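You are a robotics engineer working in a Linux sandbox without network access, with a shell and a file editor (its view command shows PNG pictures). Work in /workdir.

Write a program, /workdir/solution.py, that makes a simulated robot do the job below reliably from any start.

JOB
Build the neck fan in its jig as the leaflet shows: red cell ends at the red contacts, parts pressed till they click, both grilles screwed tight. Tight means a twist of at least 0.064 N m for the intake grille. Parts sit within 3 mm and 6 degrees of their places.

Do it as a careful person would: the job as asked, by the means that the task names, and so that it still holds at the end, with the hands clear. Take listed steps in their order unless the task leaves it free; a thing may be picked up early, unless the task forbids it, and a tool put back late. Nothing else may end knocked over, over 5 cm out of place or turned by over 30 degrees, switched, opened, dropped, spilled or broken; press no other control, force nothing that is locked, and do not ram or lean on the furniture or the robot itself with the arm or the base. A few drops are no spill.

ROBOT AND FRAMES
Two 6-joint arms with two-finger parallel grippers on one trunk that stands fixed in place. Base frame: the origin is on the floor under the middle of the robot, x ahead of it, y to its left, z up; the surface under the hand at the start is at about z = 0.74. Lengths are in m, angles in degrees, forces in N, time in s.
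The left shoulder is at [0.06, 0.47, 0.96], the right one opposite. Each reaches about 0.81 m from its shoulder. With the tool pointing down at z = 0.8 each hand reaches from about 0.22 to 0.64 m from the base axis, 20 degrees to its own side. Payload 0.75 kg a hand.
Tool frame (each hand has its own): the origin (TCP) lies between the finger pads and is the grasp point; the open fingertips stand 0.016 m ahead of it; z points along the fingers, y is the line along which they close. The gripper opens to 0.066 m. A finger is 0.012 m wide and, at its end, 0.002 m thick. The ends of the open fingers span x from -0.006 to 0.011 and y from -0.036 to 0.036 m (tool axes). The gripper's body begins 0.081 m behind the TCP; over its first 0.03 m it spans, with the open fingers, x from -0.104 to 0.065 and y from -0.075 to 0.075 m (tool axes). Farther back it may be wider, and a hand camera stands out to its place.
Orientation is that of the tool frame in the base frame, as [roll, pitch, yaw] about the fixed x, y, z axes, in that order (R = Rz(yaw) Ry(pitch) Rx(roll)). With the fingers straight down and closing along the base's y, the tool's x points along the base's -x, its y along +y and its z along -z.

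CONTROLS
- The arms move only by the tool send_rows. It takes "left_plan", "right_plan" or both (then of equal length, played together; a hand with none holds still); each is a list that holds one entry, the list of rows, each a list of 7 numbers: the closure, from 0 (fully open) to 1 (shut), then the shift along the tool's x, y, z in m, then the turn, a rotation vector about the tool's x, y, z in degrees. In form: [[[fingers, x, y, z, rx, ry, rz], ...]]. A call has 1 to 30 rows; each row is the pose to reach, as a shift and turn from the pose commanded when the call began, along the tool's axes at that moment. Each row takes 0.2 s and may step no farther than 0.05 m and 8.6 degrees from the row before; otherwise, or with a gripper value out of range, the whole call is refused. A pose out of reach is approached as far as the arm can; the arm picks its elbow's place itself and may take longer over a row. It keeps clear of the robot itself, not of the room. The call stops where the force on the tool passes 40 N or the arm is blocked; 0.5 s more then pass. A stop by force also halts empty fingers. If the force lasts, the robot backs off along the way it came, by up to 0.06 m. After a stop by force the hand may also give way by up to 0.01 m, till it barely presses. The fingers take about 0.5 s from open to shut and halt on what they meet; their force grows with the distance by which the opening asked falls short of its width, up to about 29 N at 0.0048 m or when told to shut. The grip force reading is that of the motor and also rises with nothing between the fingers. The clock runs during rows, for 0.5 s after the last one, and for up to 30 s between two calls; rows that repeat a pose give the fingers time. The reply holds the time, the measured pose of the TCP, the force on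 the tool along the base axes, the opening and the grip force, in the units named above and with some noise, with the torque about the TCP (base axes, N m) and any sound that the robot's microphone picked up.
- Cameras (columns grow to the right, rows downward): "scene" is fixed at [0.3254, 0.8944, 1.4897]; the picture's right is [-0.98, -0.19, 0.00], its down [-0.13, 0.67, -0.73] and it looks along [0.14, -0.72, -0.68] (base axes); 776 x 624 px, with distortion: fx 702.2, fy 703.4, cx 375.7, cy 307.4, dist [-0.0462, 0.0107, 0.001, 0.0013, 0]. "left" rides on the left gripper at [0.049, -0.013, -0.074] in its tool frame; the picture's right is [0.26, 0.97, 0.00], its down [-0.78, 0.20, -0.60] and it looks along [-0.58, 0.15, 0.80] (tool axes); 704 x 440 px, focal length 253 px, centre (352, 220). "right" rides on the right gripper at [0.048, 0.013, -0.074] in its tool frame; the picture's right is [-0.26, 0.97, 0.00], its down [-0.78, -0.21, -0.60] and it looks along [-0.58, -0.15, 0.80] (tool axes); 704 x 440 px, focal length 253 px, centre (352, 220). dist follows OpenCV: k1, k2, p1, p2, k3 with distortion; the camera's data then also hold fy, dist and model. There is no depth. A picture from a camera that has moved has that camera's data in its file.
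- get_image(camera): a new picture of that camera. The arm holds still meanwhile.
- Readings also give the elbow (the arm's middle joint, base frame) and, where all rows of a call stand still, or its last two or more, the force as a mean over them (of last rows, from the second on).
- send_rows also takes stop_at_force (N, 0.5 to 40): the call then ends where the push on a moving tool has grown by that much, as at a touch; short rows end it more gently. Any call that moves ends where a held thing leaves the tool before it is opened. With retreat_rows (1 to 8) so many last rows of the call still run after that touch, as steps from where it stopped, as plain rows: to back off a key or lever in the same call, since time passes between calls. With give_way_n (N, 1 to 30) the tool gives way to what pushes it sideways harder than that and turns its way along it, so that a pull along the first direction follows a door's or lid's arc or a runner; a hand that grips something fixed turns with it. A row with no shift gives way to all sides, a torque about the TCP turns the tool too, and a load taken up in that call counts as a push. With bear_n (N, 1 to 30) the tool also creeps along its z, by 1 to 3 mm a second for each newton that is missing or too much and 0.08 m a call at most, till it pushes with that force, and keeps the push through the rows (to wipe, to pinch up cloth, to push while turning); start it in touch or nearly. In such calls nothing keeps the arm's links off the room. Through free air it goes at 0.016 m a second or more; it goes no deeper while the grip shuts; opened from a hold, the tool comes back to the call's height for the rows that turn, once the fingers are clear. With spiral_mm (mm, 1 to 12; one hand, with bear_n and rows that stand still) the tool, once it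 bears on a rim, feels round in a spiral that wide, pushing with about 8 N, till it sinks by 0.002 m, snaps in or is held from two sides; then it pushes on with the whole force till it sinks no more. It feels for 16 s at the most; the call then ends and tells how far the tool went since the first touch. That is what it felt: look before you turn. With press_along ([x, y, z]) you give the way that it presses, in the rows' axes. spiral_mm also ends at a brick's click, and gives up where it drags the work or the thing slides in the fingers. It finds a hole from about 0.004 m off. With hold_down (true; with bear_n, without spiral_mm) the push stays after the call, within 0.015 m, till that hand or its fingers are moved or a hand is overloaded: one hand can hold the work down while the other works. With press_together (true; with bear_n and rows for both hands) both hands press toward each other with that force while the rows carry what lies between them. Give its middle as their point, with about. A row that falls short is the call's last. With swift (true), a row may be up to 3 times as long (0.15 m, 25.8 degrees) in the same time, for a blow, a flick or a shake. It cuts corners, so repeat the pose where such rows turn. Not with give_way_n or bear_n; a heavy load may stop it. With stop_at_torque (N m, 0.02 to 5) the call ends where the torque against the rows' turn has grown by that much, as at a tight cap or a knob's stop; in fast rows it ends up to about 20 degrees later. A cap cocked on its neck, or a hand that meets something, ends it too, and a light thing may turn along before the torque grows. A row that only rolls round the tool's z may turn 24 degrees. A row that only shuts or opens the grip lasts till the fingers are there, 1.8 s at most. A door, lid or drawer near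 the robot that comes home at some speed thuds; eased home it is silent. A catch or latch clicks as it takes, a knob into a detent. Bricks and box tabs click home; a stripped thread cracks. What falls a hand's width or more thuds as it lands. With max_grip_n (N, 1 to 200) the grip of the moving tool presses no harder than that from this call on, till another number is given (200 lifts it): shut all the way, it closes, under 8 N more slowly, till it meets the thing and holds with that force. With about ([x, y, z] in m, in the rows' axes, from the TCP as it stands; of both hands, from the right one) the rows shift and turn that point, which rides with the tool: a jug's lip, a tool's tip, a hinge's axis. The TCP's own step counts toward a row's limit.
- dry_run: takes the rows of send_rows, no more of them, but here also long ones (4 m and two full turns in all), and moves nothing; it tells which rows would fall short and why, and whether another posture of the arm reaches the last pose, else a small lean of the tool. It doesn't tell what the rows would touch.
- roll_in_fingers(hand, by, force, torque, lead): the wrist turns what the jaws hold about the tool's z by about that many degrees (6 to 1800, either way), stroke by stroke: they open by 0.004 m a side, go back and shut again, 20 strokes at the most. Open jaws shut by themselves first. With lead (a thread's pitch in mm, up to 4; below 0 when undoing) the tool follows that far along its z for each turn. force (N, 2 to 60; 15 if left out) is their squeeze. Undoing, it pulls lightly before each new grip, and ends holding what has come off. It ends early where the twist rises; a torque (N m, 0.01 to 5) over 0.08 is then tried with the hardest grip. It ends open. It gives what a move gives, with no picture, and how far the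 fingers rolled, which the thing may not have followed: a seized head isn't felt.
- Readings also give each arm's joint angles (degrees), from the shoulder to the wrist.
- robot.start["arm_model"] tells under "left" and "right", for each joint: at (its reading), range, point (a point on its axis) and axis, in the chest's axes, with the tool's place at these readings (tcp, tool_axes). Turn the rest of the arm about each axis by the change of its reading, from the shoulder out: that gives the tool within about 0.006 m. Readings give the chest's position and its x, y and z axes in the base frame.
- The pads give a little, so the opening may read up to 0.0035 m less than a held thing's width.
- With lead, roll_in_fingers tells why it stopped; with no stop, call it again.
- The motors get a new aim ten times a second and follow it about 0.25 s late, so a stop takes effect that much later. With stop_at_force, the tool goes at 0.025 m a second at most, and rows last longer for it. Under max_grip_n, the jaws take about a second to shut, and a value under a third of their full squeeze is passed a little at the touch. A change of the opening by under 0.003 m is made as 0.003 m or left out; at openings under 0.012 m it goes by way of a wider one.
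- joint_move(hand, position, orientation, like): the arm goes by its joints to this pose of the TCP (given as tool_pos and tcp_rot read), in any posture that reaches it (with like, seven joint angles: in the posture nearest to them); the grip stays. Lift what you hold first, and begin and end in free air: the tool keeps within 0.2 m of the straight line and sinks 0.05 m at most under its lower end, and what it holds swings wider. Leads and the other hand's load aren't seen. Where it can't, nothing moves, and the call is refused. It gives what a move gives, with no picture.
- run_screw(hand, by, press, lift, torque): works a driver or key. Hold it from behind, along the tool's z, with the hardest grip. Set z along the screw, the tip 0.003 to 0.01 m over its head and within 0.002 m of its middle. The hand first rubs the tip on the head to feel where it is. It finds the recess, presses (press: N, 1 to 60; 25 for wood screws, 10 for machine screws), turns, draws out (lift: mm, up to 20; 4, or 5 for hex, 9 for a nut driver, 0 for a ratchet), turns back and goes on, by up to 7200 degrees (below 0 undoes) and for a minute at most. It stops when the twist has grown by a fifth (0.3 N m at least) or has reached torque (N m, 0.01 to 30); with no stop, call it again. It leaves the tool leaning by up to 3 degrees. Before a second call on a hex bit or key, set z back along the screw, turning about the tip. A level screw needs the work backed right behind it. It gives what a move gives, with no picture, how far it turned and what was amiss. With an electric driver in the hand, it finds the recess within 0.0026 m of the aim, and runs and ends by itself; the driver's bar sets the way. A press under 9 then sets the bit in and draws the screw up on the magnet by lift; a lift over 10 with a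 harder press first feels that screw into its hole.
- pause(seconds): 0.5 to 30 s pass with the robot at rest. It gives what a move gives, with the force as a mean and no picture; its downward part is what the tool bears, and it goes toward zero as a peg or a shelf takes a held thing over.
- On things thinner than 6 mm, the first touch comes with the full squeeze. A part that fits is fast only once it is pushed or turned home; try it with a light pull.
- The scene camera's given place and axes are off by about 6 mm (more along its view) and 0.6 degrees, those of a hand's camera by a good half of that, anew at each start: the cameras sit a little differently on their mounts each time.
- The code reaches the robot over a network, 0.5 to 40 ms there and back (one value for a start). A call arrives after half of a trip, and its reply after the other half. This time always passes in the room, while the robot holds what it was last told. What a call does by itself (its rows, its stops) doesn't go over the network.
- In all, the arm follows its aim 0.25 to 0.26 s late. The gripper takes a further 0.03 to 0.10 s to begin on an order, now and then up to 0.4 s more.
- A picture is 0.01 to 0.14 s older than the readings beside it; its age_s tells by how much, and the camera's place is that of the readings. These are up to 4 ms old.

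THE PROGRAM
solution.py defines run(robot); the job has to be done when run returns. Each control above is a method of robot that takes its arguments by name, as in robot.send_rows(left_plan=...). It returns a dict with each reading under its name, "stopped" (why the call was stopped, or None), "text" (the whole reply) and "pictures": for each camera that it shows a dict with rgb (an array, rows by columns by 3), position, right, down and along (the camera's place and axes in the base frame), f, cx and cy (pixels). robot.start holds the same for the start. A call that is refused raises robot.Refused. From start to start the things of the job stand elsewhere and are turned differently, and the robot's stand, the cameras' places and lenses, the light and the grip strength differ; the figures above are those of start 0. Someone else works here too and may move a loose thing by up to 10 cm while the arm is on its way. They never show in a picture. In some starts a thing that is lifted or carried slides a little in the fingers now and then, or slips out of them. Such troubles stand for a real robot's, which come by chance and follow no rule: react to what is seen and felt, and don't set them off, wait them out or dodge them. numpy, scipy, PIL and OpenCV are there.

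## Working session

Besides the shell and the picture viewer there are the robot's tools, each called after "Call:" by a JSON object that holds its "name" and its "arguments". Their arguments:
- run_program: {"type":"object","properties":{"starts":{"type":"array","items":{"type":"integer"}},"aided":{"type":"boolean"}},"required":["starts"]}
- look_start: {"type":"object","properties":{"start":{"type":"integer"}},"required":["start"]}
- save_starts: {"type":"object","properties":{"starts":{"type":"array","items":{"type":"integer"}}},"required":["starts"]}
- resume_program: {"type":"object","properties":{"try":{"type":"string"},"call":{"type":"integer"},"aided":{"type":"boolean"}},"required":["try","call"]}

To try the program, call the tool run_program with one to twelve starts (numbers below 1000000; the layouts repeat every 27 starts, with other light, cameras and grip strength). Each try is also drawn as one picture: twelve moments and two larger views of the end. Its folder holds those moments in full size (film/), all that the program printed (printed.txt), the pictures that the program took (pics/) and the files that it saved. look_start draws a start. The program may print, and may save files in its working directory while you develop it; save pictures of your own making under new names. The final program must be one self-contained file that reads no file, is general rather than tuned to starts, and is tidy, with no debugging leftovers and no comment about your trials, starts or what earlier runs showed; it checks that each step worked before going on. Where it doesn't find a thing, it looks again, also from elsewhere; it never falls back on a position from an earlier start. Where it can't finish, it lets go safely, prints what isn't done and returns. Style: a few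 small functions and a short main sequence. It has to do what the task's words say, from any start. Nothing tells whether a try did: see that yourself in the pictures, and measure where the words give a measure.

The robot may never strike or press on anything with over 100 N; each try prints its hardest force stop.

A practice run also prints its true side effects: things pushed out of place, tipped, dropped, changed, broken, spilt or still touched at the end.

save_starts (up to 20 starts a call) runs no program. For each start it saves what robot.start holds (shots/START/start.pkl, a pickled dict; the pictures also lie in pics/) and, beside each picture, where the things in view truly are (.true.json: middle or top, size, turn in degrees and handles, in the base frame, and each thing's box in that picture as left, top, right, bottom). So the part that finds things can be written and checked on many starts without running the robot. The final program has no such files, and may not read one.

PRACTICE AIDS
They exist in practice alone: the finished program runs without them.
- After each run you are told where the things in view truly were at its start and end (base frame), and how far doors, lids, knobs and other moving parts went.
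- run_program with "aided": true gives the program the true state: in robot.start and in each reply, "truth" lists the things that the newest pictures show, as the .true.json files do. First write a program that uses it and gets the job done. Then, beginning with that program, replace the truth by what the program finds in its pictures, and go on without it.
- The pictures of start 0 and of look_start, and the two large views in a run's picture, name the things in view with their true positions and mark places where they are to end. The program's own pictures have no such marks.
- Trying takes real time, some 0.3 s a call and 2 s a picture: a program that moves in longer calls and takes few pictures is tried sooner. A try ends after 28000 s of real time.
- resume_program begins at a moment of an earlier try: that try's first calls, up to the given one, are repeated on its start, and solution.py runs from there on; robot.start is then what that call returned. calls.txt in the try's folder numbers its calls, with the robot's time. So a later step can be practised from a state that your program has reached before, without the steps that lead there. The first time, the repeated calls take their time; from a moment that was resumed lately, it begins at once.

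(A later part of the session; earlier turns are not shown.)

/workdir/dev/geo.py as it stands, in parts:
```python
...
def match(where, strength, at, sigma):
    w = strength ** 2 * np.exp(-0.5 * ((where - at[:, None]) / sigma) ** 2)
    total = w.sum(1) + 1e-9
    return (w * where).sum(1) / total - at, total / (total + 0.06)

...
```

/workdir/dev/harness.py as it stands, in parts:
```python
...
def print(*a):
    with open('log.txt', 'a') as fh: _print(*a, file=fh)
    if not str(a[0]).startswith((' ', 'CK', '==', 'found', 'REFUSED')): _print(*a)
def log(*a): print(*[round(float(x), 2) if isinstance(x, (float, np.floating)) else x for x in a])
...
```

```bash
cd /workdir; cat dev/ld.py dev/hv.py dev/hv2.py dev/rp.py dev/tr.py dev/snaps.py; ls runs 2>/dev/null | tail -30; ls tries 2>/dev/null | tail -30
```

```text
from lib import *
import zlib,io,itertools,re,os
def unpick(f):
    class U(pickle.Unpickler):
        def persistent_load(s,i): return None if i=='robot' else itertools.cycle([(60,-90)]) if i=='cycle' else KINDS[i[1:]] if i[0]=='K' else globals()[i[1:]]
    return U(io.BytesIO(zlib.decompress(open(f,'rb').read()))).load()
def load(run,call):
    b=unpick(glob.glob(f'/workdir/runs/{run}/ck_*_{call}.pkl')[0])
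    for a in b.arms:
        if not hasattr(a,'failures'): a.failures=[]
    if hasattr(b,'top'):
        r,g,bl=np.moveaxis(b.top.rgb[::-1],-1,0); m=cv2.morphologyEx(np.uint8((g>r+10)&(g>bl-5)),cv2.MORPH_CLOSE,np.ones((5,5)))>0
        b.bare=np.zeros((375,300),bool); b.bare[12:362,12:287]=m
        b.bare|=Relief(sum([JIG]+[p.shape for p in b.parts if p.pose is not None and p.name!='cell'])).wide[::4,::4]>0
        for p in b.parts: p.trail=[]
    return b
def images(run): return [int(l.split()[0][1:]) for l in open(f'/workdir/runs/{run}/replies.txt') if l.split()[1]=='get_image']
def oldview(b,run,n):
    f=sorted(glob.glob(f'/workdir/runs/{run}/pics/*.png'),key=lambda f:int(f.split('/')[-1].split('_')[0]))[3:][images(run).index(n)]; side=f[:-4].split('_')[-1]; arm=[a for a in b.arms if a.side==side][0]
    last=None
    for l in open(f'/workdir/runs/{run}/replies.txt'):
        k=int(l.split()[0][1:])
        if k<n and side+'_tool_pos' in l: last=l
    rep={'text':''}
    for key in ('tool_pos','tcp_rot','gripper_width','force','moment'): rep[side+'_'+key]=eval(re.search(side+'_'+key+r': ([^|]*)',last)[1])
    arm.load=None; arm.read(rep); p=json.load(open(f[:-4]+'.json')); p['rgb']=cv2.imread(f)[:,:,::-1]
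    return arm.view(p,arm.q,arm.opening)
def table(b,p,pose,open_):
    R=Relief(b.scene(without=p))
    for a in b.arms:
        c=np.array([strain(a,pose@p.kind.spins@g,w+open_,R).min() for g,w in p.kind.holds]).reshape(-1,len(TILTS))
        print(a.side); print(np.where(c>99,99,c).round(1))
def show(views,kind,pose,scene,clues=None,r=45,z=3):
    ims=[]
    for k,v in enumerate(views):
        ims.append(zoom(v,kind.shape,pose,r,z,scene))
        if clues:
            w=View.__new__(View); w.__dict__=dict(v.__dict__); w.rgb=np.dstack([clues[k].odd*255]*3); ims.append(zoom(w,kind.shape,pose,r,z,draw=False))
    return ims
from ld import *
import ast,functools
TN={v:k for k,v in NAMES.items()}
@functools.cache
def truths(run):
    out=[]
    for l in open(f'/workdir/runs/{run}/truth.txt'):
        n,cam,T=ast.literal_eval(l); out.append((n,T.get('things',T) if isinstance(T,dict) else T or []))
    return out
def origin(run,n):
    L=[(abs(k-n),t['centre']) for k,T in truths(run) for t in T if 'shell' in t['name']]
    c=np.array(min(L)[1])*1000; return np.array([c[0]-83.5,c[1],740])
def where(run,n,name):
    o=origin(run,n)
    L=[(k-n,np.array(t['centre'])*1000-o,t['yaw'],t['tilt']) for k,T in truths(run) for t in T if t['name']==TN.get(name,name) and -12<=k-n<=40]
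    return L
def hv(run,n):
    b,k,views=unpick(f'/workdir/runs/{run}/hv_{n}.pkl')
    for v in views: v.rgb=v.rgb.astype(np.float32)
    return b,b.parts[k],views
def calls(run): return sorted(int(f.split('_')[-1][:-4]) for f in glob.glob(f'/workdir/runs/{run}/hv_*.pkl'))
def crop(v,at,r=50,z=3,img=None):
    c=v.project(apply(inv(v.pose),np.array(at,float))); M=np.float32([[z,0,z*(r-c[0])],[0,z,z*(r-c[1])]])
    return cv2.warpAffine(np.clip(v.rgb if img is None else img,0,255).astype(np.uint8),M,(2*r*z,2*r*z),flags=cv2.INTER_CUBIC)
if __name__=='__main__':
    for run in sys.argv[1:]:
        print(run,calls(run)[:40])
from hv import *
CASES=[('042_start108',[505,510,514],(-59.5,-36,9)),('042_start109',[462,466,472,477],(47,149,6)),('042_start109',[873,880,884],(-13.5,-219,5)),
('042_start109',[1067,1071,1077,1082],(-8.5,67,45)),('042_start109',[1473,1482,1489,1498],(9.5,6,20)),('042_start110',[749,755,761],(50.5,66,28)),('042_start119',[806,814,823,832],(50,54,32)),
('042_start130',[1416,1421,1425],(120.5,-36,20)),('042_start119',[383,387],(-101,166,14)),('042_start116',[543,549],(-90,-152,8)),('042_start108',[123,129],(-67,-160,5))]
def visible(v,at,b):
    P=apply(inv(v.pose),np.array([at],float)); uv=v.project(P)
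    return P[0,2]>0 and (uv>12).all() and (uv<v.size-12).all() and cast(v,v.hand,uv+np.array([[0,0],[8,0],[-8,0],[0,8]]))[0].min()>P[0,2]
def field(b): return cv2.morphologyEx(np.uint8(b.bare),cv2.MORPH_CLOSE,np.ones((15,15)))
if __name__=='__main__':
  ims=[]
  for run,ns,at in CASES:
    k=0
    for n in ns:
        b,p,V=hv(run,n)
        for v in V:
            if visible(v,at,b):
                s,pose=make_out([v],p.kind,b.scene()); c=(pose@p.kind.middle)[:3,3]
                print(run,n,p.name,'dist %.0f'%norm(v.pose[:3,3]-at),'score %.2f'%s,'err',(c-at).round(0),'tilt %.0f'%np.degrees(np.arccos(pose[2,2])),flush=True)
                if k<1:
                    r=int(p.kind.radius*1.0+22); cl=Clues(v,b.scene()+TOP); k+=1
                    ims+=[cv2.resize(i,(210,210)) for i in (crop(v,at,r,4),crop(v,at,r,4,np.dstack([cl.odd*255]*3)))]
  sheet(ims,6)
import sys,re
d,a,b=sys.argv[1],int(sys.argv[2]),int(sys.argv[3]); side=sys.argv[4] if len(sys.argv)>4 else 'left'
for l in open(f'/workdir/runs/{d}/replies.txt'):
    n=int(l.split()[0][1:])
    if a<=n<=b:
        P=[p.strip() for p in l.split('|')]
        keep=[P[0][:90]]+[p.replace(side+'_','').replace('tool_pos: ','').replace('tcp_rot: ','').replace('gripper_width','w').replace('finger_force','g').replace('joint angles','q').replace('force','f').replace('moment','m') for p in P[1:] if p and not p.startswith(('chest','left joints','right joints','stops so','pictures',{'left':'right_','right':'left_'}[side],side+'_elbow',side+'_mean'))]
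        print(' '.join(keep)[:330])
import sys
d,name=sys.argv[1],sys.argv[2]; a,b=(int(sys.argv[3]),int(sys.argv[4])) if len(sys.argv)>3 else (0,9999); last=None
for l in open(f'/workdir/runs/{d}/truth.txt'):
    n,cam,T=eval(l)
    if isinstance(T,dict): T=T.get('things',T)
    v=[(t['centre'],t['yaw'],t['tilt']) for t in T or [] if name in t['name']]
    if a<=n<=b and v and v!=last: print(n,cam,v); last=v
import sys,glob,cv2,numpy as np
d=sorted(glob.glob('/workdir/runs/*'+(sys.argv[1] if len(sys.argv)>1 and sys.argv[1]!='-' else '')+'*'))[-1]
F=sorted(glob.glob(d+'/snap_*.png')); print(d,len(F))
if len(sys.argv)>2: F=[F[i] for i in eval('np.r_['+sys.argv[2]+']') if -len(F)<=i<len(F)]
F=F[-12:]
ims=[cv2.imread(f) for f in F]; cols=min(4 if len(ims)!=6 else 3,len(ims)); h=max(i.shape[0] for i in ims); w=max(i.shape[1] for i in ims)
M=np.zeros((h*-(-len(ims)//cols),w*cols,3),np.uint8)
for k,i in enumerate(ims): M[(k//cols)*h:(k//cols)*h+i.shape[0],(k%cols)*w:(k%cols)*w+i.shape[1]]=i
if len(ims)>8: M=cv2.resize(M,None,fx=.75,fy=.75,interpolation=cv2.INTER_AREA)
cv2.imwrite('/workdir/v/a.png',M)
029_start2
030_start2
031_start2
032_start2
033_start2
034_start2
035_start2
036_start2
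037_start2
038_start29
039_start1
040_start30
040_start31
040_start32
040_start33
040_start34
040_start35
040_start36
040_start38
041_start36
042_start108
042_start109
042_start110
042_start116
042_start117
042_start118
042_start119
042_start120
042_start130
042_start134
```

```bash
cd /workdir; python dev/sm.py 042_start108 042_start117 042_start134 042_start119 042_start110 042_start130 042_start118 | cut -c1-420 | head -230
```

```text
##### 042_start108
67 motor R 21,-268,-1>-144,-192 0/0 w22.3 c20.7
101 motor L -144,-193,0>F 8/8 w22.3 **motor: it is not where it was
112 motor L -68,-160,0>F 8/8 w22.3 c20.5 t(4.3,-1.1,8.9) s(2.0,0.0,0.2) P12!
189 motor R -35,-278,-1>-144,-192 0/0 w22.3 c20.5
223 motor L -144,-193,0>F 8/8 w22.3 c20.9 t(1.9,-0.6,8.1) s(1.1,-1.6,-0.5) P13!
283 impell L -104,-124,0>F 0/0 w44.2 c41.8 t(0.9,-1.7,17.4) s(2.6,-2.0,10.7) s(2.7,-2.1,0.5) P18!
334 impell L -138,-273,-1>F 16/16 w44.2 c41.8 t(0.8,-0.6,0.5) P19!
390 cell L -91,241,10>F 8/8 w18.2 c16.9 t(0.6,-0.6,5.9) s(1.0,-0.4,4.6) t(0.3,-0.3,5.0) s(1.2,-0.9,0.1) P!
457 cell L -105,198,14>F 12/0 w18.2 c16.9 t(0.3,-1.6,5.6) s(0.6,-1.2,1.0) P! **switch board: no hand can take it to its place **switch board: it was not found
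817 switch L -68,-26,10>-126,-37 0/0 w23 c21.8
851 switch L -126,-39,8>210,435 40/38 w23 c22.0
887 switch L 213,436,0>F 8/8 w12 c10.8 t(0.7,-0.5,-0.5) P16!
947 charge R 25,-196,0>-120,-144 8/8 w11.3 c10.8
988 charge L -120,-142,0>F 0/0 w11.3 c10.8 t(1.3,-0.5,0.1) P16!
1037 socket L 91,209,0>F 0/0 w48.87 c48.4 t(0.2,0.7,1.5) P20!
1091 button L 219,332,0>F 0/0 w56.37 c56.1 t(0.6,-0.5,1.4) P9!
1147 grille R 139,-179,0>-108,-168 32/32 w47.2 c46.4
1186 grille L -107,-166,0>F 0/0 w47.2 c46.4 t(0.8,-0.1,1.2) ~170 ~170 ~170 ~170 ~170 ~169 ~54...
1342 grille R 156,-284,0>-84,-168 16/16 w47.2 c45.5
1376 grille L -82,-165,0>F 0/0 w47.2 c45.3 t(0.4,-1.1,2.2) s(0.4,-1.6,1.3) ~159 ~169 ~170 ~170 ~170 ~170 ~69.
1545 pad R 230,-260,0>-108,-156 40/40 w24.2 c23.5
1589 pad L -107,-155,0>F 0/0 w24.2 c23.8 t(1.4,-0.6,0.5) P16x lies 0.77 [ 0.91 -0.27  2.4   0.66 -1.62  0.23]
1641 button L -68,-227,0>F 8/8 w14.3 c13.0 t(1.2,-0.3,-2.7) P! **The neck fan is built. **wall 3154 cpu 628
##### 042_start117
52 motor L -100,-59,-1>F 8/8 w22.3 c20.4 t(1.4,-0.9,0.1) P18!
116 motor R -116,-271,0>F 16/16 w22.3 c20.8 t(1.1,1.1,0.7) P14!
177 impell R -19,-197,0>-108,-48 8/8 w44.2 c42.8
212 impell L -107,-46,0>F 0/0 w44.2 c42.2 t(0.8,-0.2,-0.3) P18!
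269 impell R 12,-392,0>F 16/16 w44.2 c42.4 t(2.4,1.3,12.4) s(1.0,0.9,-0.1) P18!
321 cell L -33,294,14>F 8/8 w18.2 c16.8 t(-1.4,-1.0,5.8) s(-1.1,-0.2,1.2) P!
362 cell L -55,256,14>F 33/27 w18.2 c16.8 t(1.0,-1.0,5.4) s(0.6,-0.9,0.2) P!
412 switch R -90,-173,10>-120,42 40/38 w23 c21.8
452 switch L -118,43,0>F 40/40 w4.1 c2.3 t(1.9,-0.9,1.7) s(3.1,-1.8,-2.0) P22!
516 charge L -53,195,0>F 16/16 w11.3 c10.7 t(2.1,-0.8,3.8) s(-1.3,-0.8,-0.9) P13!
584 socket L 81,194,0>F 0/0 w56.37 c55.6 t(0.4,-0.4,3.5) s(-0.5,-0.2,0.7) P23!
643 button L 227,302,0>72,432 0/0 w48.87 c48.5
676 button L 72,432,0>F 32/32 w56.37 c56.1 t(1.8,-1.1,5.7) s(-1.9,-0.5,0.3) P!
722 grille R 80,-202,0>-108,-48 8/8 w47.2 c46.2
757 grille L -106,-46,0>F 0/0 w47.2 c46.0 t(1.4,-0.2,1.5) s(0.8,0.2,0.6) ~159 ~170 ~170 ~170 ~170 ~169 ~68..
926 grille R -6,-288,0>F 16/16 w47.2 c46.0 t(0.3,0.5,0.7) ~30 ~110 ~109 ~110 ~110 ~110 ~110 ~111 ~110 ~91..... ~81..... {[ 1188 heard: pop ]} ~109 ~110 ~23...
1237 pad R 170,-279,0>-96,-240 32/32 w24.2 c23.5
1278 pad L -97,-240,0>F 32/32 w24.2 c23.9 t(1.2,-1.0,-2.5) P18x lies 0.81 [ -0.48   0.43 -12.33   0.42   0.9   -0.02] **pad: it does not lie on its pegs **pad: it was not found
1460 pad L -4,148,1>120,432 7/8 w24.2 c23.9
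1492 pad L 119,431,0>F 24/24 w24.2 c23.7 {[ 1513 STOPPED stopped (left hand): the held thing left the tool; the commanded pose is now the measured one ]} **pad: it slipped out of the fingers **pad: it was not found **pad: no hand can take it to its place **pad: it was not found **pad: no hand can take it to its place **Stopped: the pad could not be fitted. **Not done: pad, button **wall 4072 cpu 899
##### 042_start134
57 motor L -86,6,-1>F 8/8 w22.3 c20.7 t(1.7,-2.9,8.2) s(2.2,-1.6,-0.1) P12!
110 motor R -43,-174,0>F 8/8 w22.3 c20.7 t(0.7,1.6,0.3) P14!
169 impell R 25,-180,0>-120,-24 0/0 w44.2 c41.0
202 impell L -120,-24,0>F 0/0 w44.2 c42.9 t(2.3,-3.0,19.0) s(0.3,0.4,-0.3) P16!
255 impell R -49,-353,0>F 8/8 w44.2 c42.5 t(0.4,2.1,17.4) s(0.9,1.2,-0.8) P15!
311 cell L -115,233,10>F 0/0 w18.2 c17.2 t(1.2,-0.7,4.1) s(1.3,-0.5,-0.3) P!
363 cell L -109,189,10>F 20/20 w18.2 c17.2 t(-0.1,-0.5,6.0) s(-0.2,-0.6,0.9) P!
411 switch L -72,-77,10>-144,120 0/0 w23 c21.8
447 switch L -144,120,8>-141,-186 40/38 w23 c21.8
481 switch R -141,-186,0>F 40/40 w12 c10.9 t(1.5,1.4,0.7) P13!
538 charge L -88,48,-1>F 8/8 w11.3 c10.9 t(1.1,-0.3,1.2) P17!
589 socket L -85,433,0>F 8/8 w53.03 c52.6 t(0.0,0.3,1.4) P21!
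642 button L 122,267,0>F 16/16 w56.37 c56.2 t(1.6,0.1,1.2) P15!
690 grille R 36,-272,0>-108,-48 0/0 w47.2 c45.2
726 grille L -107,-48,0>F 0/0 w47.2 c45.2 t(-0.2,0.5,2.0) s(0.4,-0.1,1.3) ~160 ~169 ~169 ~170 ~170 ~170 ~74.
883 grille R 55,-340,0>F 8/8 w47.2 c46.8 t(0.6,0.3,0.9) ~90 ~169 ~169 ~170 ~170 ~170 ~156..... ~26..... ~3..... ~5..... **grille: it does not get tight
1151 grille L 0,-66,36>F 8/8 w47.2 c46.4 t(2.6,-0.5,26.8) s(3.6,-1.4,8.6) s(4.9,-3.0,8.3) t(-0.4,-0.6,5.0) s(-2.0,0.7,4.5) ~69 ~157..... ~56....
1276 pad R 209,-235,0>-84,-168 0/0 w24.2 c23.4
1316 pad L -85,-169,0>F 16/16 w24.2 c24.2 t(0.6,0.3,1.2) P16x lies 0.81 [ 0.34  0.87  2.88  0.44 -0.75  0.36]
1362 button R -78,-269,0>F 32/32 w14.3 c12.9 t(0.6,0.7,-1.2) P! **The neck fan is built. **wall 2369 cpu 269
##### 042_start119
50 motor R -48,-360,-1>-144,-96 0/0 w22.3 c20.8
83 motor L -143,-97,0>F 8/8 w22.3 c20.7 t(1.0,-1.0,0.0) P14!
143 motor R -68,-419,0>F 24/24 w22.3 c20.5 t(0.5,1.0,6.8) s(0.6,1.3,1.6) s(0.9,2.9,-1.7) P9!
202 impell R -84,-161,0>-108,-48 8/8 w44.2 c42.6
242 impell L -108,-47,0>F 0/0 w44.2 c42.4 t(3.4,-0.5,18.6) s(2.6,-0.2,-0.7) P16!
294 impell R 8,-192,0>F 24/24 w44.2 c41.7 t(0.6,1.1,0.5) P16!
352 cell L -99,166,10>F 8/14 w18.2 c17.0 {[ 374 STOPPED stopped in row 22 (left hand): the held thing left the tool; the commanded pose is now the measu} **cell: it slipped out of the fingers
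374 cell L -102,166,15>F 17/16 w18.2 c16.9 t(1.0,-1.0,5.1) s(0.6,-0.7,0.8) P!
440 cell L -112,124,10>F 42/41 w18.2 c16.9 t(0.6,0.1,6.0) s(1.4,-1.0,0.5) P!
481 switch R 51,-260,10>-66,-421 8/8 w23 c21.8
518 switch R -67,-421,8>-141,-54 40/38 w23 c21.8
553 switch L -140,-53,0>F 52/52 w4.1 c2.5 t(1.2,-0.9,0.9) P12!
614 charge R -108,-217,0>-144,-96 0/0 w9.2 c8.8
648 charge L -142,-95,0>F 32/32 w11.3 c10.9 t(1.3,-1.5,-1.8) P18!
704 socket L 61,194,0>F 8/8 w56.37 c56.0 t(1.4,-1.3,4.0) s(-0.9,0.0,0.8) P27x s(1.3,-0.8,-0.0) P28x **socket cover: it does not click **socket cover: it was not found **Stopped: the socket cover could not be fitted. **Not done: socket cover, button cover, grille, grille, pad, button **wall 4389 cpu 1254
##### 042_start110
59 motor R 133,-177,-1>-120,-36 8/8 w22.3 c20.7
95 motor L -120,-36,0>F 8/8 w22.3 c20.7 t(2.2,-1.7,8.2) s(1.0,-1.4,-0.5) P13!
163 motor R -68,-281,-1>F 8/8 w22.3 c20.7 t(1.3,0.5,7.6) s(-0.3,-1.4,0.1) P11!
220 impell R -46,-202,0>-84,-36 0/0 w44.2 c42.9
258 impell L -84,-37,0>F 0/0 w44.2 c41.3 t(2.1,-2.6,19.0) s(0.5,0.3,-0.6) P15!
310 impell R 41,-273,0>F 0/0 w44.2 c41.0 t(1.2,1.2,0.8) P19!
367 cell L -56,279,10>F 8/8 w18.2 c16.8 t(0.4,-1.1,5.5) s(0.2,-0.8,1.0) P!
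424 cell L -60,233,14>F 0/12 w18.2 c16.8 t(-0.6,-1.4,5.1) s(-0.4,-0.5,0.4) P!
471 switch R -106,-347,10>-13,-162 8/8 w23 c21.8
509 switch L -13,-161,9>-105,390 40/38 w23 c21.8
546 switch L -104,390,0>F 24/24 w12 c10.9 t(-0.3,-1.0,1.1) P15!
598 charge L -9,178,0>F 0/0 w11.3 c10.9 t(2.0,-1.2,4.9) s(-0.9,1.4,0.7) P15!
645 socket L 86,191,0>F 0/0 w48.87 c48.4 t(2.3,0.8,0.5) P27x s(3.0,0.8,-3.3) P29x P33x **socket cover: it does not click **socket cover: it was not found **Stopped: the socket cover could not be fitted. **Not done: socket cover, button cover, grille, grille, pad, button **wall 4072 cpu 1170
##### 042_start130
48 motor L -86,-9,-1>F 8/8 w22.3 c20.7 t(0.7,0.2,-0.4) P17!
108 motor L -56,-167,-1>F 24/24 w22.3 c20.4 t(0.8,-0.8,0.1) P15!
184 impell R 81,-152,-1>-96,-96 40/40 w44.2 c41.1
223 impell L -94,-93,0>F 0/0 w44.2 c42.9 t(0.3,-0.5,17.4) s(-0.8,0.6,6.7) s(0.9,2.2,-0.2) P17!
277 impell R -3,-270,0>-132,-180 0/0 w44.2 c42.5
310 impell L -132,-178,0>F 16/16 w44.2 c40.7 t(2.1,-1.8,0.3) P17!
370 cell L -88,217,15>F 8/8 w18.2 c17.0 t(0.7,-1.1,6.1) s(0.7,-0.8,0.8) P!
414 cell L -67,178,10>F 24/27 w18.2 c17.0 t(0.5,-1.0,5.1) s(0.5,-0.9,-0.7) P!
458 switch R -95,-216,10>-144,-6 40/38 w23 c21.8
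498 switch L -144,-5,0>F 40/40 w4.1 c2.6 t(0.7,-0.9,0.4) P14!
557 charge L -135,-136,0>F 24/24 w11.3 c10.7 t(1.7,-0.5,-1.0) P16!
611 socket L 46,190,0>F 0/0 w56.37 c55.9 t(1.7,-1.2,4.4) s(-2.0,0.5,1.0) P24!
664 button L 144,375,0>F 32/32 w56.37 c56.2 t(1.4,-1.1,0.9) P7!
716 grille R 78,-220,0>-120,-108 24/24 w47.2 c46.2
757 grille L -119,-107,0>F 0/0 w47.2 c45.9 t(0.2,-0.7,0.7) ~160 ~170 ~170 ~169 ~170 ~169 ~76..
931 grille R 81,-423,-1>-108,-144 0/0 w47.2 c46.2
972 grille L -106,-143,0>F 16/16 w47.2 c45.9 t(1.0,-1.1,2.1) s(-0.3,-0.7,1.4) ~49 ~120 ~120 ~120 ~120 ~120 ~120 ~120 ~119 ~63.
1215 pad R 189,-236,0>-84,-192 32/32 w24.2 c23.3
1253 pad L -83,-190,0>F 32/32 w24.2 c24.1 t(1.0,-0.2,1.5) s(1.0,0.8,0.5) P18x lies 0.89 [ 0.25  0.14  2.15  0.05 -0.55  0.53]
1308 button L -121,-50,0>F 40/40 w14.3 c12.6 t(-1.3,0.5,-6.9) P21x {[ 1403 STOPPED stopped in row 1 (left hand): the force on the tool passed its limit at 40 N (the readings are } P-1x **button: it does not click **button: it was not found
1589 button R -219,-314,0>-144,-144 0/0 w14.3 **button: it is not where it was **button: it was not found
1771 button L -206,-35,0>F 40/40 w14.3 **button: it is not where it was **button: it was not found
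1873 button L -189,17,0>F 40/40 w14.3 **button: it is not where it was **button: it was not found
2037 button R -218,-314,0>-144,-144 0/0 w14.3 **button: it is not where it was **button: it was not found **Stopped: the button could not be fitted. **Not done: button **wall 3788 cpu 701
##### 042_start118
53 motor R -1,-166,0>-144,-24 8/8 w22.3 c20.7
85 motor L -143,-22,0>F 8/8 w22.3 c20.4 t(0.4,-0.9,0.8) P12!
148 motor R -22,-394,-1>F 16/16 w22.3 c20.4 t(2.5,2.8,8.6) s(2.1,2.8,1.5) s(1.7,3.4,-0.8) P8!
203 impell L -138,-83,-1>F 0/0 w44.2 c42.6 t(0.5,-0.5,-0.9) P15!
256 impell R -106,-317,0>F 16/16 w44.2 c42.9 t(0.9,0.8,-0.0) P17!
310 cell L -56,234,10>F 8/8 w18.2 c16.8 t(-0.3,-0.2,6.3) s(0.1,-0.5,-0.1) P!
353 cell L -47,192,10>F 27/27 w18.2 c16.8 t(0.4,-0.8,4.2) s(0.4,-0.6,-1.0) P!
403 switch R -125,-146,10>-117,-102 40/38 w23 c21.9
441 switch R -115,-101,0>F 40/40 w4.1 c2.4 t(0.6,1.9,-1.3) P15! {[ 501 STOPPED stopped in row 1 (right hand): the force on the tool passed its limit at 40 N (the readings are }
504 charge L -145,44,0>F 16/16 w11.3 c10.8 t(1.1,-0.9,0.4) P16!
558 socket L 44,206,0>F 0/0 w56.37 c55.8 t(-0.2,-0.4,1.1) P24!
618 button L 125,437,-1>F 24/24 w56.37 c56.1 t(1.1,-2.2,4.2) s(-0.8,-0.9,1.1) P!
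667 grille R 79,-187,0>-108,-48 8/8 w47.2 c46.8
704 grille L -107,-47,0>F 0/0 w47.2 c46.8 t(0.2,-0.3,1.1) ~160 ~169 ~170 ~170 ~170 ~169 ~72..
863 grille R 58,-284,-1>F 16/16 w47.2 c46.5 t(0.6,0.7,3.0) s(-0.3,-0.8,1.7) ~50 ~120 ~120 ~120 ~120 ~120 ~120 ~120 ~120 ~79.
1126 pad R 195,-301,0>-84,-48 8/8 w24.2 c23.4
1166 pad L -83,-49,0>F 32/32 w24.2 **pad: the hand would meet the trunk
1175 pad L -82,-46,1>F 24/24 w24.2 c23.7 t(0.6,-0.3,1.4) P15x lies 0.85 [-0.54 -0.01  1.96  0.1  -0.48 -0.12]
1232 button R -80,-258,0>F 40/40 w14.3 c12.6 t(1.7,1.1,11.5) s(0.9,-0.2,-6.8) P! **The neck fan is built. **wall 2180 cpu 235
```

```bash
cd /workdir; cat dev/lib.py
```

```text
import sys,pickle,json,glob,time
def log(*a): print(*a)
def snap(*a,**k): pass
for _f in sorted(glob.glob('/workdir/src/[a-y]_*.py')): exec(compile(open(_f).read(),_f,'exec'))
np.set_printoptions(precision=2, suppress=True, linewidth=170)
def sheet(ims,cols,path='/workdir/v/a.png'):
    h=max(i.shape[0] for i in ims); w=max(i.shape[1] for i in ims)
    M=np.zeros((h*-(-len(ims)//cols),w*cols,3),np.uint8)
    for k,i in enumerate(ims): M[(k//cols)*h:(k//cols)*h+i.shape[0],(k%cols)*w:(k%cols)*w+i.shape[1]]=i
    cv2.imwrite(path,M[:,:,::-1])
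def truth(s):
    things={}
    for f in glob.glob(f'/workdir/shots/{s%27}/pics/*.true.json'):
        for t in json.load(open(f))['things']: things[t['name'],tuple(t['centre'])]=t
    return list(things.values())
def campose(p):
    T=shift(*(np.array(p['position'])*1000-[0,0,740])); T[:3,:3]=Rotation.from_matrix(np.c_[p['right'],p['down'],p['along']]).as_matrix(); return T
def overlay(img,view,shape,frame,col=(255,0,255),others=None,z=1):
    T=inv(view.pose)@frame
    oth=sum(S for S in (view.hand, others and others.at(inv(view.pose))) if S)
    own,uv,n,c=visible_edges(view,shape,T,oth,1500)
    for p in uv: cv2.circle(img,tuple(np.int32((p+0.5)*z-0.5+0.5)),0,col,-1)
    return img
def mount_of(side,p,o):
    v=View(p,turn(0,180)@MOUNT[side],None)
    X,q,c=fit(v,finger_shape(o),turn(0,180),[3,3,3,.2,.2,.2],reaches=(30,10,4,3))
    return inv(X)@v.pose,q
class Fake:
    start={s+k:v for s in SIGN for k,v in {'_tool_pos':[.3,0,1],'_tcp_rot':[180,0,180],'_gripper_width':.066,'_force':[0,0,0],'_moment':[0,0,0]}.items()}; start['text']=''
NAMES={'blower motor':'motor','white impeller':'impeller','purple cell':'cell','intake grille':'grille','orange button':'button','neck pad':'pad'}
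SHAPES={n:k.shape for n,k in KINDS.items()}
def true_parts(s):
    """name, frame on the table in the jig's frame"""
    T=truth(s); sh=[t for t in T if 'shell' in t['name']][0]; o=np.array(sh['centre'])*1000-[83.5,0,0]; out=[]
    for t in T:
        n=NAMES.get(t['name'],t['name']); c=np.array(t['centre'])*1000-o
        if n not in SHAPES: continue
        yaw=t.get('yaw_deg',t.get('yaw',t.get('turn',0)))
        F=shift(c[0],c[1])@turn(2,yaw+90)
        if 'cover' in n: F=F@shift(-55)
        if n=='pad': F=F@shift(17.5)
        out.append((n,F))
    return out
def calibrated(s,log,verbose=False):
    sh=[t for t in truth(s) if 'shell' in t['name']][0]; o=np.array(sh['centre'])*1000-[83.5,0,0]; arms={}
    for side in SIGN:
        arm=Arm(Fake,side); L=[l[1:] for l in log if l[0]==side]; arm.stand=shift(-o[0],-o[1])
        arm.mount,q=mount_of(side,L[0][0],L[0][2])
        for k in (5,6,4,0,2):
            v=arm.view(*L[k])
            G=[np.eye(4)]+[P for sc,P in search(v,JIG+SHELL,360,covered(v,None),(0,0),60)][:1]
            X,q,c=max((fit(v,JIG+SHELL,P,[20,20,10,4,4,4],reaches=(20,10,4,3),count=800) for P in G),key=lambda r:r[1])
            if verbose: print(side,k,round(q,2),to_twist(X))
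            if q>0.7: arm.learn(L[k][1],inv(X)@v.pose,c)
        arms[side]=arm
    return arms
def load_views(s):
    out=[]
    for d in pickle.load(open(f'/tmp/views{s}.pkl','rb')):
        v=View.__new__(View); v.__dict__=dict(d); v.hand=Shape(**d['hand']); out.append(v)
    return out
def zoom(view,shape,frame,r=40,z=4,others=None,draw=True,at=None):
    c=view.project(apply(inv(view.pose)@frame,shape.faces.reshape(-1,3).mean(0) if at is None else np.array(at,float)))
    M=np.float32([[z,0,z*(r-c[0])],[0,z,z*(r-c[1])]]); img=cv2.warpAffine(np.clip(view.rgb,0,255).astype(np.uint8),M,(2*r*z,2*r*z),flags=cv2.INTER_CUBIC)
    if draw:
        oth=sum(S for S in (view.hand, others and others.at(inv(view.pose))) if S)
        own,uv,n,cc=visible_edges(view,shape,inv(view.pose)@frame,oth,1500)
        for p in uv: cv2.circle(img,tuple(np.int32(np.round(M@[*p,1]))),1,(255,0,255),-1)
    return img
def checkviews(*a): pass
def checkpoint(*a): pass
```

```bash
cd /workdir; grep -n -A32 "CK 06 441" runs/042_start118/log.txt | cut -c1-260; grep -n "pop" runs/042_start1*/log.txt runs/040*/log.txt | cut -c1-200; python dev/rp.py 042_start118 490 506 right | cut -c1-260
```

```text
179:CK 06 441
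180-== switch board right FINAL [118.8 -66. ] from [-115.34 -101.      0.  ] lean 40.0 40.0 width 4.1 t 657.8 cost 10.08 tilts [0. 0.]
181-  sight 0.82 0.59 [ 3.17 -1.04 -0.97  0.2  -0.11 -5.94]
182-    snap 30
183-   lower 14.37 1.7/11.1/-0 0.9/7.9/0 0.6/5.6/-0 1.9/0.6/0 drag 1.7
184-  sight 0.81 0.57 [ 0.31 -0.11 -0.77  0.1  -0.14  0.18]
185-    snap 31
186-   lower 0.5 3.0/12.5/0 1.9/10.4/1 0.6/7.6/-0 0.4/4.9/0 0.3/2.1/-0 0.2/0.2/0 drag 2.0
187-  closed 2.4 4.1 33.2 [-0.13 -0.15  0.48]
188-  load 0.76 [-0.35 -0.18  0.7   0.99 -1.78 -2.39] wide 0.82 [ 0.23 -0.42 -0.76  0.54 -1.87 -5.28] 2.4
189-  shell 0.69 [-1.43 -0.6   1.39 -0.53  0.42  0.33] [0.11 0.18 0.43]
190-    snap 32
191-   lower 12 2.2/12.8/0 0.7/7.4/0 3.0/9.5/-1 0.5/5.6/-1 0.3/3.5/0 0.9/-1.0/-0 drag 2.1
192-  load 0.71 [-0.22 -0.77  0.18  0.65 -0.55 -1.94] wide 0.7 [-1.9  -0.93  2.76  1.54 -2.96 -6.19] 2.4
193-  shell 0.63 [-1.02 -0.04  0.67 -0.18  0.44  0.24] [0.09 0.13 0.26]
194-    snap 33
195-   lower 6.5 1.7/6.2/-0 0.8/5.0/-1 1.2/-0.4/-0 0.9/1.0/-0 0.8/0.8/1 1.0/0.2/-0 1.2/0.2/0 1.1/-3.0/0 1.1/-1.4/-1 0.7/-2.0/-0 drag 1.8
196-   lower -5 0.7/9.5/-0 0.4/7.1/1 0.5/6.7/2 2.2/6.8/4 2.3/6.8/3 1.5/4.0/3 1.7/4.1/4 2.5/3.8/4 2.0/3.7/5 drag 2.2
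197-  touch [ 0.58  1.88 -1.28] [-1.  -0.8  7.6]
198-    [ 499 heard: snap ]
199-  press 0.2/-0.2/4/6 0.6/-0.3/3/9 0.6/-0.5/4/12 0.6/-0.4/8/13 1.3/-1.2/7/15 True
200-    [ 501 STOPPED stopped in row 1 (right hand): the force on the tool passed its limit at 40 N (the readings are from after the stop); the commanded pose is now the measured one ]
201-CK 07 504
202-== charge board left FINAL [118.8  66. ] from [-144.78   44.3    -0.29] lean 15.87 16.0 width 11.3 t 602.7 cost 1.31 tilts [0.15 0.  ]
203-  sight 0.76 0.85 [-0.21  0.32 -0.37 -0.09  0.34 -1.1 ]
204-    snap 34
205-   lower 15.15 1.1/10.3/0 0.9/7.3/0 0.4/4.5/-0 0.4/1.7/1 0.7/-0.1/1 drag 1.3
206-  sight 0.69 0.48 [ 0.03 -0.1   0.27 -0.11  0.16  0.21]
207-    snap 35
208-   lower 0.5 1.8/8.3/0 1.8/4.7/-1 1.3/2.1/-1 1.6/0.9/-0 1.1/1.0/-1 1.7/-0.5/0 0.1/-0.9/0 drag 1.2
209-  closed 10.8 11.3 33.1 [ 0.45 -0.82 -0.78]
210-  load 0.66 [-0.47 -0.23  1.21 -0.91 -1.58 -1.14] wide 0.47 [ -0.4   -0.91   6.53   3.1  -29.64  -6.74] 10.8
211-  shell 0.71 [-0.36 -0.72 -0.42 -0.09  0.    0.08] [0.07 0.15 0.31]
runs/042_start117/log.txt:409:    [ 1188 heard: pop ]
runs/042_start118/log.txt:439:    [ 1270 heard: pop, snap ]
#490 send_rows [] t: 718.0 [0.5827, -0.0022, 0.7894] [-178.0, -41.6, 25.1] f: [-5.6, -5.2, 5.2] m: [0.04, 0.0, 0.01] w: 0.0024 g: 33.2 q: [45.0, 62.3, 0.0, 48.9, -22.7, 30.3, -145.1]
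#491 send_rows [] t: 718.9 [0.5816, -0.0024, 0.7867] [-177.9, -41.4, 24.8] f: [-2.0, -2.3, 5.5] m: [-0.07, 0.04, 0.01] w: 0.0024 g: 33.0 q: [45.0, 62.5, 0.0, 48.9, -22.6, 30.3, -145.0]
#492 send_rows [] t: 719.9 [0.5815, -0.0022, 0.7867] [-178.4, -41.5, 25.4] f: [-4.9, -4.9, 6.5] m: [0.08, -0.09, -0.03] w: 0.0024 g: 32.7 q: [45.1, 62.6, 0.0, 48.8, -22.9, 30.4, -145.1]
#493 send_rows [] t: 720.8 [0.5819, -0.0016, 0.7864] [-178.3, -41.6, 25.5] f: [0.2, 1.8, 6.7] m: [-0.06, 0.1, 0.01] w: 0.0024 g: 32.9 q: [45.1, 62.6, 0.0, 48.8, -22.9, 30.1, -145.2]
#494 send_rows [] t: 721.8 [0.5817, -0.002, 0.7863] [-178.7, -41.6, 25.6] f: [-1.0, -0.8, 7.6] m: [0.12, -0.14, 0.07] w: 0.0024 g: 33.5 q: [45.2, 62.6, 0.0, 48.8, -23.4, 30.3, -144.8]
#495 send_rows [] t: 722.7 [0.5816, -0.0021, 0.7861] [-178.7, -41.5, 25.5] f: [2.6, 2.9, 8.5] m: [-0.01, -0.03, 0.0] w: 0.0024 g: 32.8 q: [45.2, 62.6, 0.0, 48.8, -23.4, 30.5, -144.7]
#496 send_rows [] t: 723.7 [0.5814, -0.0024, 0.7861] [-178.8, -41.3, 25.5] f: [2.1, 2.1, 11.3] m: [0.12, -0.11, 0.0] w: 0.0024 g: 33.1 q: [45.2, 62.7, 0.0, 48.5, -23.2, 30.9, -144.9]
#497 send_rows [] t: 724.6 [0.5814, -0.0024, 0.7859] [-178.7, -41.3, 25.5] f: [3.2, 2.5, 13.7] m: [0.15, -0.17, 0.06] w: 0.0024 g: 33.0 q: [45.2, 62.7, 0.0, 48.5, -23.2, 30.9, -144.9]
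#498 send_rows [] t: 725.6 [0.5813, -0.0023, 0.7859] [-178.8, -41.3, 25.4] f: [4.9, 5.9, 14.9] m: [0.23, -0.26, 0.08] w: 0.0024 g: 33.3 q: [45.2, 62.7, 0.0, 48.5, -23.4, 30.9, -144.6]
#499 send_rows [] t: 726.5 [0.5808, -0.0028, 0.7852] [-178.9, -41.1, 25.3] f: [5.3, 4.3, 16.9] m: [0.17, -0.2, 0.03] w: 0.0024 g: 32.7 q: [45.3, 62.8, 0.0, 48.5, -23.4, 31.2, -144.5] heard: snap
#500 send_rows [] t: 728.1 [0.581, -0.0028, 0.7853] [-178.9, -40.9, 25.6] f: [-8.1, -7.1, 11.4] m: [0.07, -0.03, -0.06] w: 0.0024 g: 33.0 q: [45.2, 62.8, 0.0, 48.2, -22.9, 31.4, -145.3]
#501 send_rows [] t: 728.9 [0.581, -0.0035, 0.7836] [-179.3, -40.8, 25.9] f: [-5.4, -4.7, 1.9] m: [0.07, -0.05, 0.05] w: 0.0105 g: 0.3 q: [45.2, 63.0, 0.0, 48.1, -23.1, 31.5, -145.3] stopped in row 1 (right hand): the f on the tool passed its limit at 40 N (th
#502 send_rows [] t: 730.3 [0.5807, -0.0039, 0.7837] [-179.4, -40.6, 25.9] f: [2.1, 3.3, -0.2] m: [0.07, -0.08, -0.04] w: 0.0105 g: 0.2 q: [45.2, 63.0, 0.0, 48.1, -22.9, 31.8, -145.4]
#503 send_rows [] t: 732.2 [0.5785, -0.0047, 0.7908] [-179.2, -40.1, 25.9] f: [7.8, 8.9, -2.5] m: [-0.09, 0.03, -0.06] w: 0.0105 g: 0.0 q: [45.2, 61.8, 0.0, 48.9, -21.8, 32.5, -146.5]
#504 send_rows [] t: 737.6 [0.5796, -0.0059, 0.8433] [-179.8, -39.8, 26.2] f: [3.3, 3.1, -2.5] m: [-0.06, 0.07, -0.02] w: 0.0105 g: 0.0 q: [45.1, 57.1, 0.0, 47.7, -19.2, 38.5, -150.1]
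#505 send_rows [] t: 739.5 [0.5809, -0.0056, 0.8456] [180.0, -40.2, 26.3] f: [3.1, 2.7, -3.0] m: [-0.04, 0.04, 0.0] w: 0.0105 g: 0.0 q: [45.1, 57.0, 0.0, 47.6, -19.7, 38.3, -149.8]
#506 joint_move [('hand', 'right'), ('position', [0.5654149902806549, -0.15670185970119552 [0.5628, -0.1566, 0.8951] [-159.2, -14.2, -45.8] f: [7.3, 6.0, -0.6] m: [-0.02, -0.06, 0.07] w: 0.0105 g: 0.1 q: [35.2, 36.9, 0.0, 70.2, -12.9, 50.5, -95.4]grep: runs/040*/log.txt: No such file or directory
```

```bash
cd /workdir; grep -h "  load" runs/042_start1*/log.txt | wc -l; python - <<'E'
import glob,re,numpy as np
for f in sorted(glob.glob('/workdir/runs/042_start1*/log.txt')):
    name=''
    for l in open(f):
        if l.startswith('=='): name=l[3:].split(' left')[0].split(' right')[0]
        if l.startswith('CK'): ck=l.split()[2]
        if l.strip().startswith('load'):
            m=re.match(r'\s*load (\S+) \[(.*?)\] wide (\S+) \[(.*?)\] (\S+)',l); q,b=float(m[1]),float(m[3])
            if b>q+0.1 or q<0.55: print(f.split('/')[-2][-3:],ck,name,l.strip())
E
```

```text
351
108 817 switch board load 0.41 [-0.5   0.68 -0.12 -0.52 -3.15  0.81] wide 0.8 [ -4.43   0.66   3.04   1.22 -17.26   1.91] 21.8
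108 1342 grille load 0.54 [ 0.28 -0.55 -0.12  0.18 -0.02 -0.02] wide 0.55 [ 0.1  -0.65  0.24  1.05 -0.44  3.12] 45.5
108 1641 button load 0.5 [-0.82 -0.04  1.53  1.23 -5.46 -1.24] wide 0.55 [  1.11  -1.13  -3.36  -3.97 -25.05   2.59] 13.0
108 1641 button load 0.49 [-0.38 -0.58 -0.12 -0.49 -5.3   0.57] wide 0.51 [ -0.34  -0.61  -0.87  -1.81 -10.07   1.59] 13.0
109 308 cell load 0.47 [-0.17 -0.38 -0.01 -0.    1.31 -0.57] wide 0.38 [ 3.26 -0.25 -5.78 -0.44  7.46  0.4 ] 17.0
109 678 charge board load 0.54 [ 1.12  0.68  1.63 -1.67 -0.52 -0.11] wide 0.54 [ 0.82  0.78  2.39 -1.6  -0.   -0.15] 10.7
110 310 impeller load 0.49 [-0.21 -0.09  0.77  0.53 -4.63  0.43] wide 0.48 [-1.32 -0.41  6.32  0.01 -5.41  2.3 ] 40.6
116 1147 button load 0.7 [-1.77 -0.69  0.86  0.31  0.86  0.51] wide 0.81 [-5.17 -1.16  7.41 -0.53 -0.93  6.69] 12.7
117 321 cell load 0.5 [ 2.21 -0.21 -0.07  0.15 -3.74  0.48] wide 0.49 [ 2.23 -0.27 -0.24  0.54 -3.71  0.42] 16.8
118 53 motor load 0.54 [-0.6  -0.83 -0.35 -0.11 -1.35  0.18] wide 0.54 [-0.56 -0.82 -0.39 -0.55 -1.69  4.08] 20.7
118 1175 pad load 0.46 [ 0.21 -0.28 -0.22  0.04 -2.31  0.78] wide 0.45 [-8.43 -1.62  2.38  5.65 -1.02  6.19] 23.7
118 1232 button load 0.68 [-2.04  0.05  3.34 -2.08 -5.1  -4.97] wide 0.8 [-4.03 -0.17  6.75 -0.82 -4.76 -9.33] 12.6
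120 331 cell load 0.51 [ 0.27 -0.17 -0.09 -0.04  1.4  -0.25] wide 0.32 [ 4.96  1.34 -8.74  0.27 10.94  3.01] 17.0
120 769 grille load 0.46 [-1.59 -0.19  0.43  1.61 -1.6  -0.5 ] wide 0.48 [-1.7  -0.1   0.72  2.64 -2.28  2.14] 45.6
120 1136 pad load 0.37 [-0.36  0.06  0.78 -0.98 -0.49  0.41] wide 0.36 [-0.28  0.12  0.97 -1.11  0.08  0.3 ] 23.8
130 370 cell load 0.53 [ 0.66  1.11  0.16  0.32  0.18 -0.48] wide 0.46 [  8.23   0.43 -12.5   -0.01  11.66   0.49] 17.0
130 1308 button load 0.59 [ 0.63  0.71  1.07 -0.39  1.   -1.84] wide 0.86 [ -5.72   1.37  11.05  -0.84   1.75 -13.88] 12.6
134 481 switch board load 0.54 [ 0.32  0.08 -0.38 -0.27  0.24 -0.48] wide 0.51 [ 0.41  0.04 -0.46 -0.02  0.16  0.04] 10.9
134 1151 grille load 0.37 [ 1.37  0.06 -1.15 -0.01  9.4  -0.48] wide 0.5 [ 3.61 -0.62 -3.57  1.04 15.74 -3.51] 46.0
134 1151 grille load 0.53 [ 0.71 -0.21  0.16  0.51  9.79 -0.51] wide 0.53 [ 0.77 -0.09  0.02 -0.34 10.26 -2.34] 45.6
134 1151 grille load 0.5 [ 0.59 -0.19  0.22  0.98 12.05 -1.48] wide 0.53 [ 0.8  -0.19  0.11  0.38 13.63 -1.51] 45.6
```

```bash
cd /workdir; grep -A45 "CK 08 645" runs/042_start110/log.txt | cut -c1-200 | grep -v snap | head -40; sed -n '/def look_at/,$p' src/e_bench.py >/dev/null; grep -B1 -A14 "CK 13 1308" runs/042_start130/log.txt | cut -c1-200; ls runs/042_start110 | head -80 | tr '\n' ' '
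```

```text
CK 08 645
== socket cover left FINAL [ 0. 66.] from [ 85.56 191.45  -0.15] lean 0.08 0.0 width 48.87 t 964.6 cost 0.07 tilts [0.08 0.  ]
  sight 0.92 0.93 [-1.59 -3.21 -0.54  0.25 -0.38 -0.19]
   lower 19.65 4.1/19.0/1 2.3/16.2/0 0.8/12.7/0 0.8/9.2/0 0.5/6.8/1 1.6/1.9/-0 0.5/0.9/-0 0.8/-0.0/0 drag 1.7
  sight 0.9 0.89 [ 0.29 -0.15  0.18  0.49  0.09  0.09]
   lower 0.5 1.3/10.1/-0 0.8/6.4/-0 1.3/4.0/0 0.8/0.6/-0 drag 1.5
  closed 48.4 48.87 32.7 [-0.33  0.12  1.  ]
  load 0.79 [ 3.94 -0.11  0.87 -0.52  0.82  0.34] wide 0.79 [ 4.51 -0.13  0.53 -0.59  0.58  0.34] 47.6
  shell 0.73 [ 0.57 -0.54  0.32  0.05  0.1   0.07] [0.42 0.63 0.94]
   lower 21 3.0/18.1/1 0.3/13.2/0 0.5/11.4/-1 0.3/8.2/0 0.3/5.6/-0 0.4/3.2/1 0.5/0.3/2 drag 1.2
  load 0.63 [ 3.17  0.26  2.01 -1.33  3.39  0.36] wide 0.73 [ 8.26 -0.07  0.56 -1.04  0.52 -0.1 ] 47.2
  shell 0.7 [ 0.32 -0.74  0.21 -0.12  0.04 -0.01] [0.33 0.47 0.63]
   lower 15.5 1.7/4.7/2 1.4/-0.5/-0 0.0/-0.8/1 drag 1.2
   lower -5 4.6/5.6/0 3.2/5.6/-0 2.5/5.4/5 drag 2.0
  touch [2.32 0.83 0.45] [ 2.4 -0.3  7.4]
  press 0.1/0.0/2/5 0.1/0.0/3/7 0.1/0.0/1/8 0.1/0.0/1/11 0.1/-0.4/2/13 0.1/-0.6/2/15 0.1/-0.7/1/17 0.1/-0.7/1/20 0.1/-0.8/2/21 0.1/-0.7/2/23 0.0/-0.9/1/24 0.1/-1.5/1/26 0.3/-2.2/3/27 False
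  spiral [ 2.98  0.79 -3.28] [ 1.7  9.4 12.1]
  press 0.1/0.1/12/11 0.1/-0.0/13/14 0.1/0.1/11/17 0.2/0.1/12/17 0.2/-0.1/10/21 0.2/-0.1/10/24 0.2/-0.1/11/25 0.2/-0.1/10/29 False
  shell 0.35 [ 0.39  0.35  1.19  0.13  0.47 -0.31] [0.14 0.16 0.34]
   lower 8 1.1/11.5/1 0.3/8.3/0 1.0/4.6/0 1.6/0.3/-0 1.9/-0.4/-1 1.3/-0.5/-0 2.3/-0.6/-1 1.7/-0.7/-2 1.2/-0.7/-2 1.5/-0.7/-0 0.6/-0.9/-0 drag 1.7
   lower -6 0.6/13.1/-0 1.0/12.2/-0 0.7/8.4/0 0.7/6.3/0 0.4/6.2/4 1.0/5.6/9 drag 1.9
  press 0.3/-0.0/8/12 0.3/-0.0/10/15 0.4/-0.1/6/18 0.3/-0.1/7/19 0.4/-0.1/8/22 0.4/-0.1/9/24 0.4/-0.1/9/26 0.5/-0.1/11/29 0.5/-0.1/5/33 False
socket cover: it does not click
CK 08 744
  hunt [55. 66.] 0.05 [-3.09 66.18 15.86 -0.86 -1.26 -0.13]
  hunt [-70   0] 0.01 [-198.24  -48.36   29.16    4.39   32.09   83.27]
  hunt [130   0] 0.02 [-3.65 66.32 17.5  -0.07 -1.3  -0.84]
  hunt [ -70 -220] 0.01 [-194.13  -21.55   15.49   18.01  -19.81  -83.81]
  hunt [ 130 -220] -0.0 [-102.9    22.36   31.75  -30.82    2.74   51.51]
  hunt [-70 220] -0.0 [-11.29  47.98  -7.21 -10.86 -22.    10.39]
  hunt [130 220] 0.0 [147.76  38.47  -5.12  28.76  16.13 162.74]
  hunt [ -70 -420] -0.0 [ 122.15  132.78   -2.69  -42.01   10.94 -108.37]
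  hunt [ 130 -420] 0.0 [ 387.6   -69.62  -14.07  -10.64   -2.96 -106.45]
  hunt [-70 420] 0.0 [321.67 206.6    5.52  -9.77  18.4    1.46]
  hunt [130 420] -0.0 [354.39 229.66 -17.9   -2.    -5.61 -57.7 ]
found button cover [ 42.27 379.15  -0.14 -28.47] [np.float64(0.82)]
found grille [ 117.77 -236.27   -0.21   -0.  ] [np.float64(0.64)]
found grille [ -32.36 -387.97   -0.66   -0.  ] [np.float64(0.52)]
found pad [ 222.85 -317.39    0.06  -11.77] [np.float64(0.75)]
found button [-86.67 -88.03  -0.08   0.  ] [np.float64(0.78)]
  lies 0.89 [ 0.25  0.14  2.15  0.05 -0.55  0.53]
CK 13 1308
== button left FINAL [118.8 -66. ] from [-120.92  -50.47   -0.24] lean 39.91 40.0 width 14.3 t 1920.2 cost 7.56 tilts [0.09 0.  ]
  sight 0.91 0.92 [-0.74 -0.09 -0.    0.   -0.01  0.  ]
    snap 66
   lower 11.38 1.3/10.5/0 2.2/7.3/-3 0.1/5.4/0 0.9/1.9/0 1.5/-0.1/1 drag 2.3
  sight 0.84 0.88 [ 0.41 -0.07 -0.26 -0.12 -0.4  -0.  ]
    snap 67
   lower 0.5 1.8/11.1/1 2.4/9.9/-1 1.4/6.9/-0 1.3/2.6/0 0.5/0.1/-1 drag 2.1
  closed 12.6 14.3 32.9 [-0.6  -0.06  0.59]
  load 0.78 [-1.44  0.68  3.34  1.77 -3.7   4.39] wide 0.83 [-2.51  0.91  4.99  1.2  -6.87 10.01] 12.6
  shell 0.83 [-0.64 -0.71 -0.13 -0.8  -0.27  0.02] [0.11 0.2  0.49]
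    snap 68
   lower 13 3.4/6.8/0 1.3/6.5/0 0.8/6.5/2 2.0/9.0/2 1.4/8.3/3 0.9/5.8/2 0.3/4.0/0 0.3/1.7/1 1.1/2.3/1 1.3/1.5/1 0.1/-0.8/-0 drag 1.1
  load 0.59 [ 0.63  0.71  1.07 -0.39  1.   -1.84] wide 0.86 [ -5.72   1.37  11.05  -0.84   1.75 -13.88] 12.6
  shell 0.69 [-0.68 -0.91 -0.92 -0.49 -0.57 -0.  ] [0.09 0.19 0.43]
calls.txt ck_00_59.pkl ck_00_95.pkl ck_01_163.pkl ck_02_220.pkl ck_02_258.pkl ck_03_310.pkl ck_04_367.pkl ck_05_424.pkl ck_06_471.pkl ck_06_509.pkl ck_06_546.pkl ck_07_598.pkl ck_08_1055.pkl ck_08_1130.pkl ck_08_1207.pkl ck_08_1283.pkl ck_08_1359.pkl ck_08_1440.pkl ck_08_1515.pkl ck_08_1595.pkl ck_08_1670.pkl ck_08_645.pkl ck_08_744.pkl ck_08_822.pkl ck_08_898.pkl ck_08_974.pkl film film.png hv_1003.pkl hv_1007.pkl hv_1012.pkl hv_1016.pkl hv_1021.pkl hv_1025.pkl hv_1059.pkl hv_1064.pkl hv_1070.pkl hv_1074.pkl hv_1078.pkl hv_1083.pkl hv_1087.pkl hv_1092.pkl hv_1096.pkl hv_1101.pkl hv_1105.pkl hv_1135.pkl hv_1140.pkl hv_1146.pkl hv_1150.pkl hv_1154.pkl hv_1159.pkl hv_1163.pkl hv_1168.pkl hv_1172.pkl hv_1177.pkl hv_1181.pkl hv_1212.pkl hv_1217.pkl hv_1223.pkl hv_1227.pkl hv_1231.pkl hv_1236.pkl hv_1240.pkl hv_1245.pkl hv_1249.pkl hv_1254.pkl hv_1258.pkl hv_1288.pkl hv_1293.pkl hv_1299.pkl hv_1303.pkl hv_1307.pkl hv_1312.pkl hv_1316.pkl hv_1321.pkl hv_1325.pkl hv_1330.pkl hv_1334.pkl hv_1364.pkl 
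```

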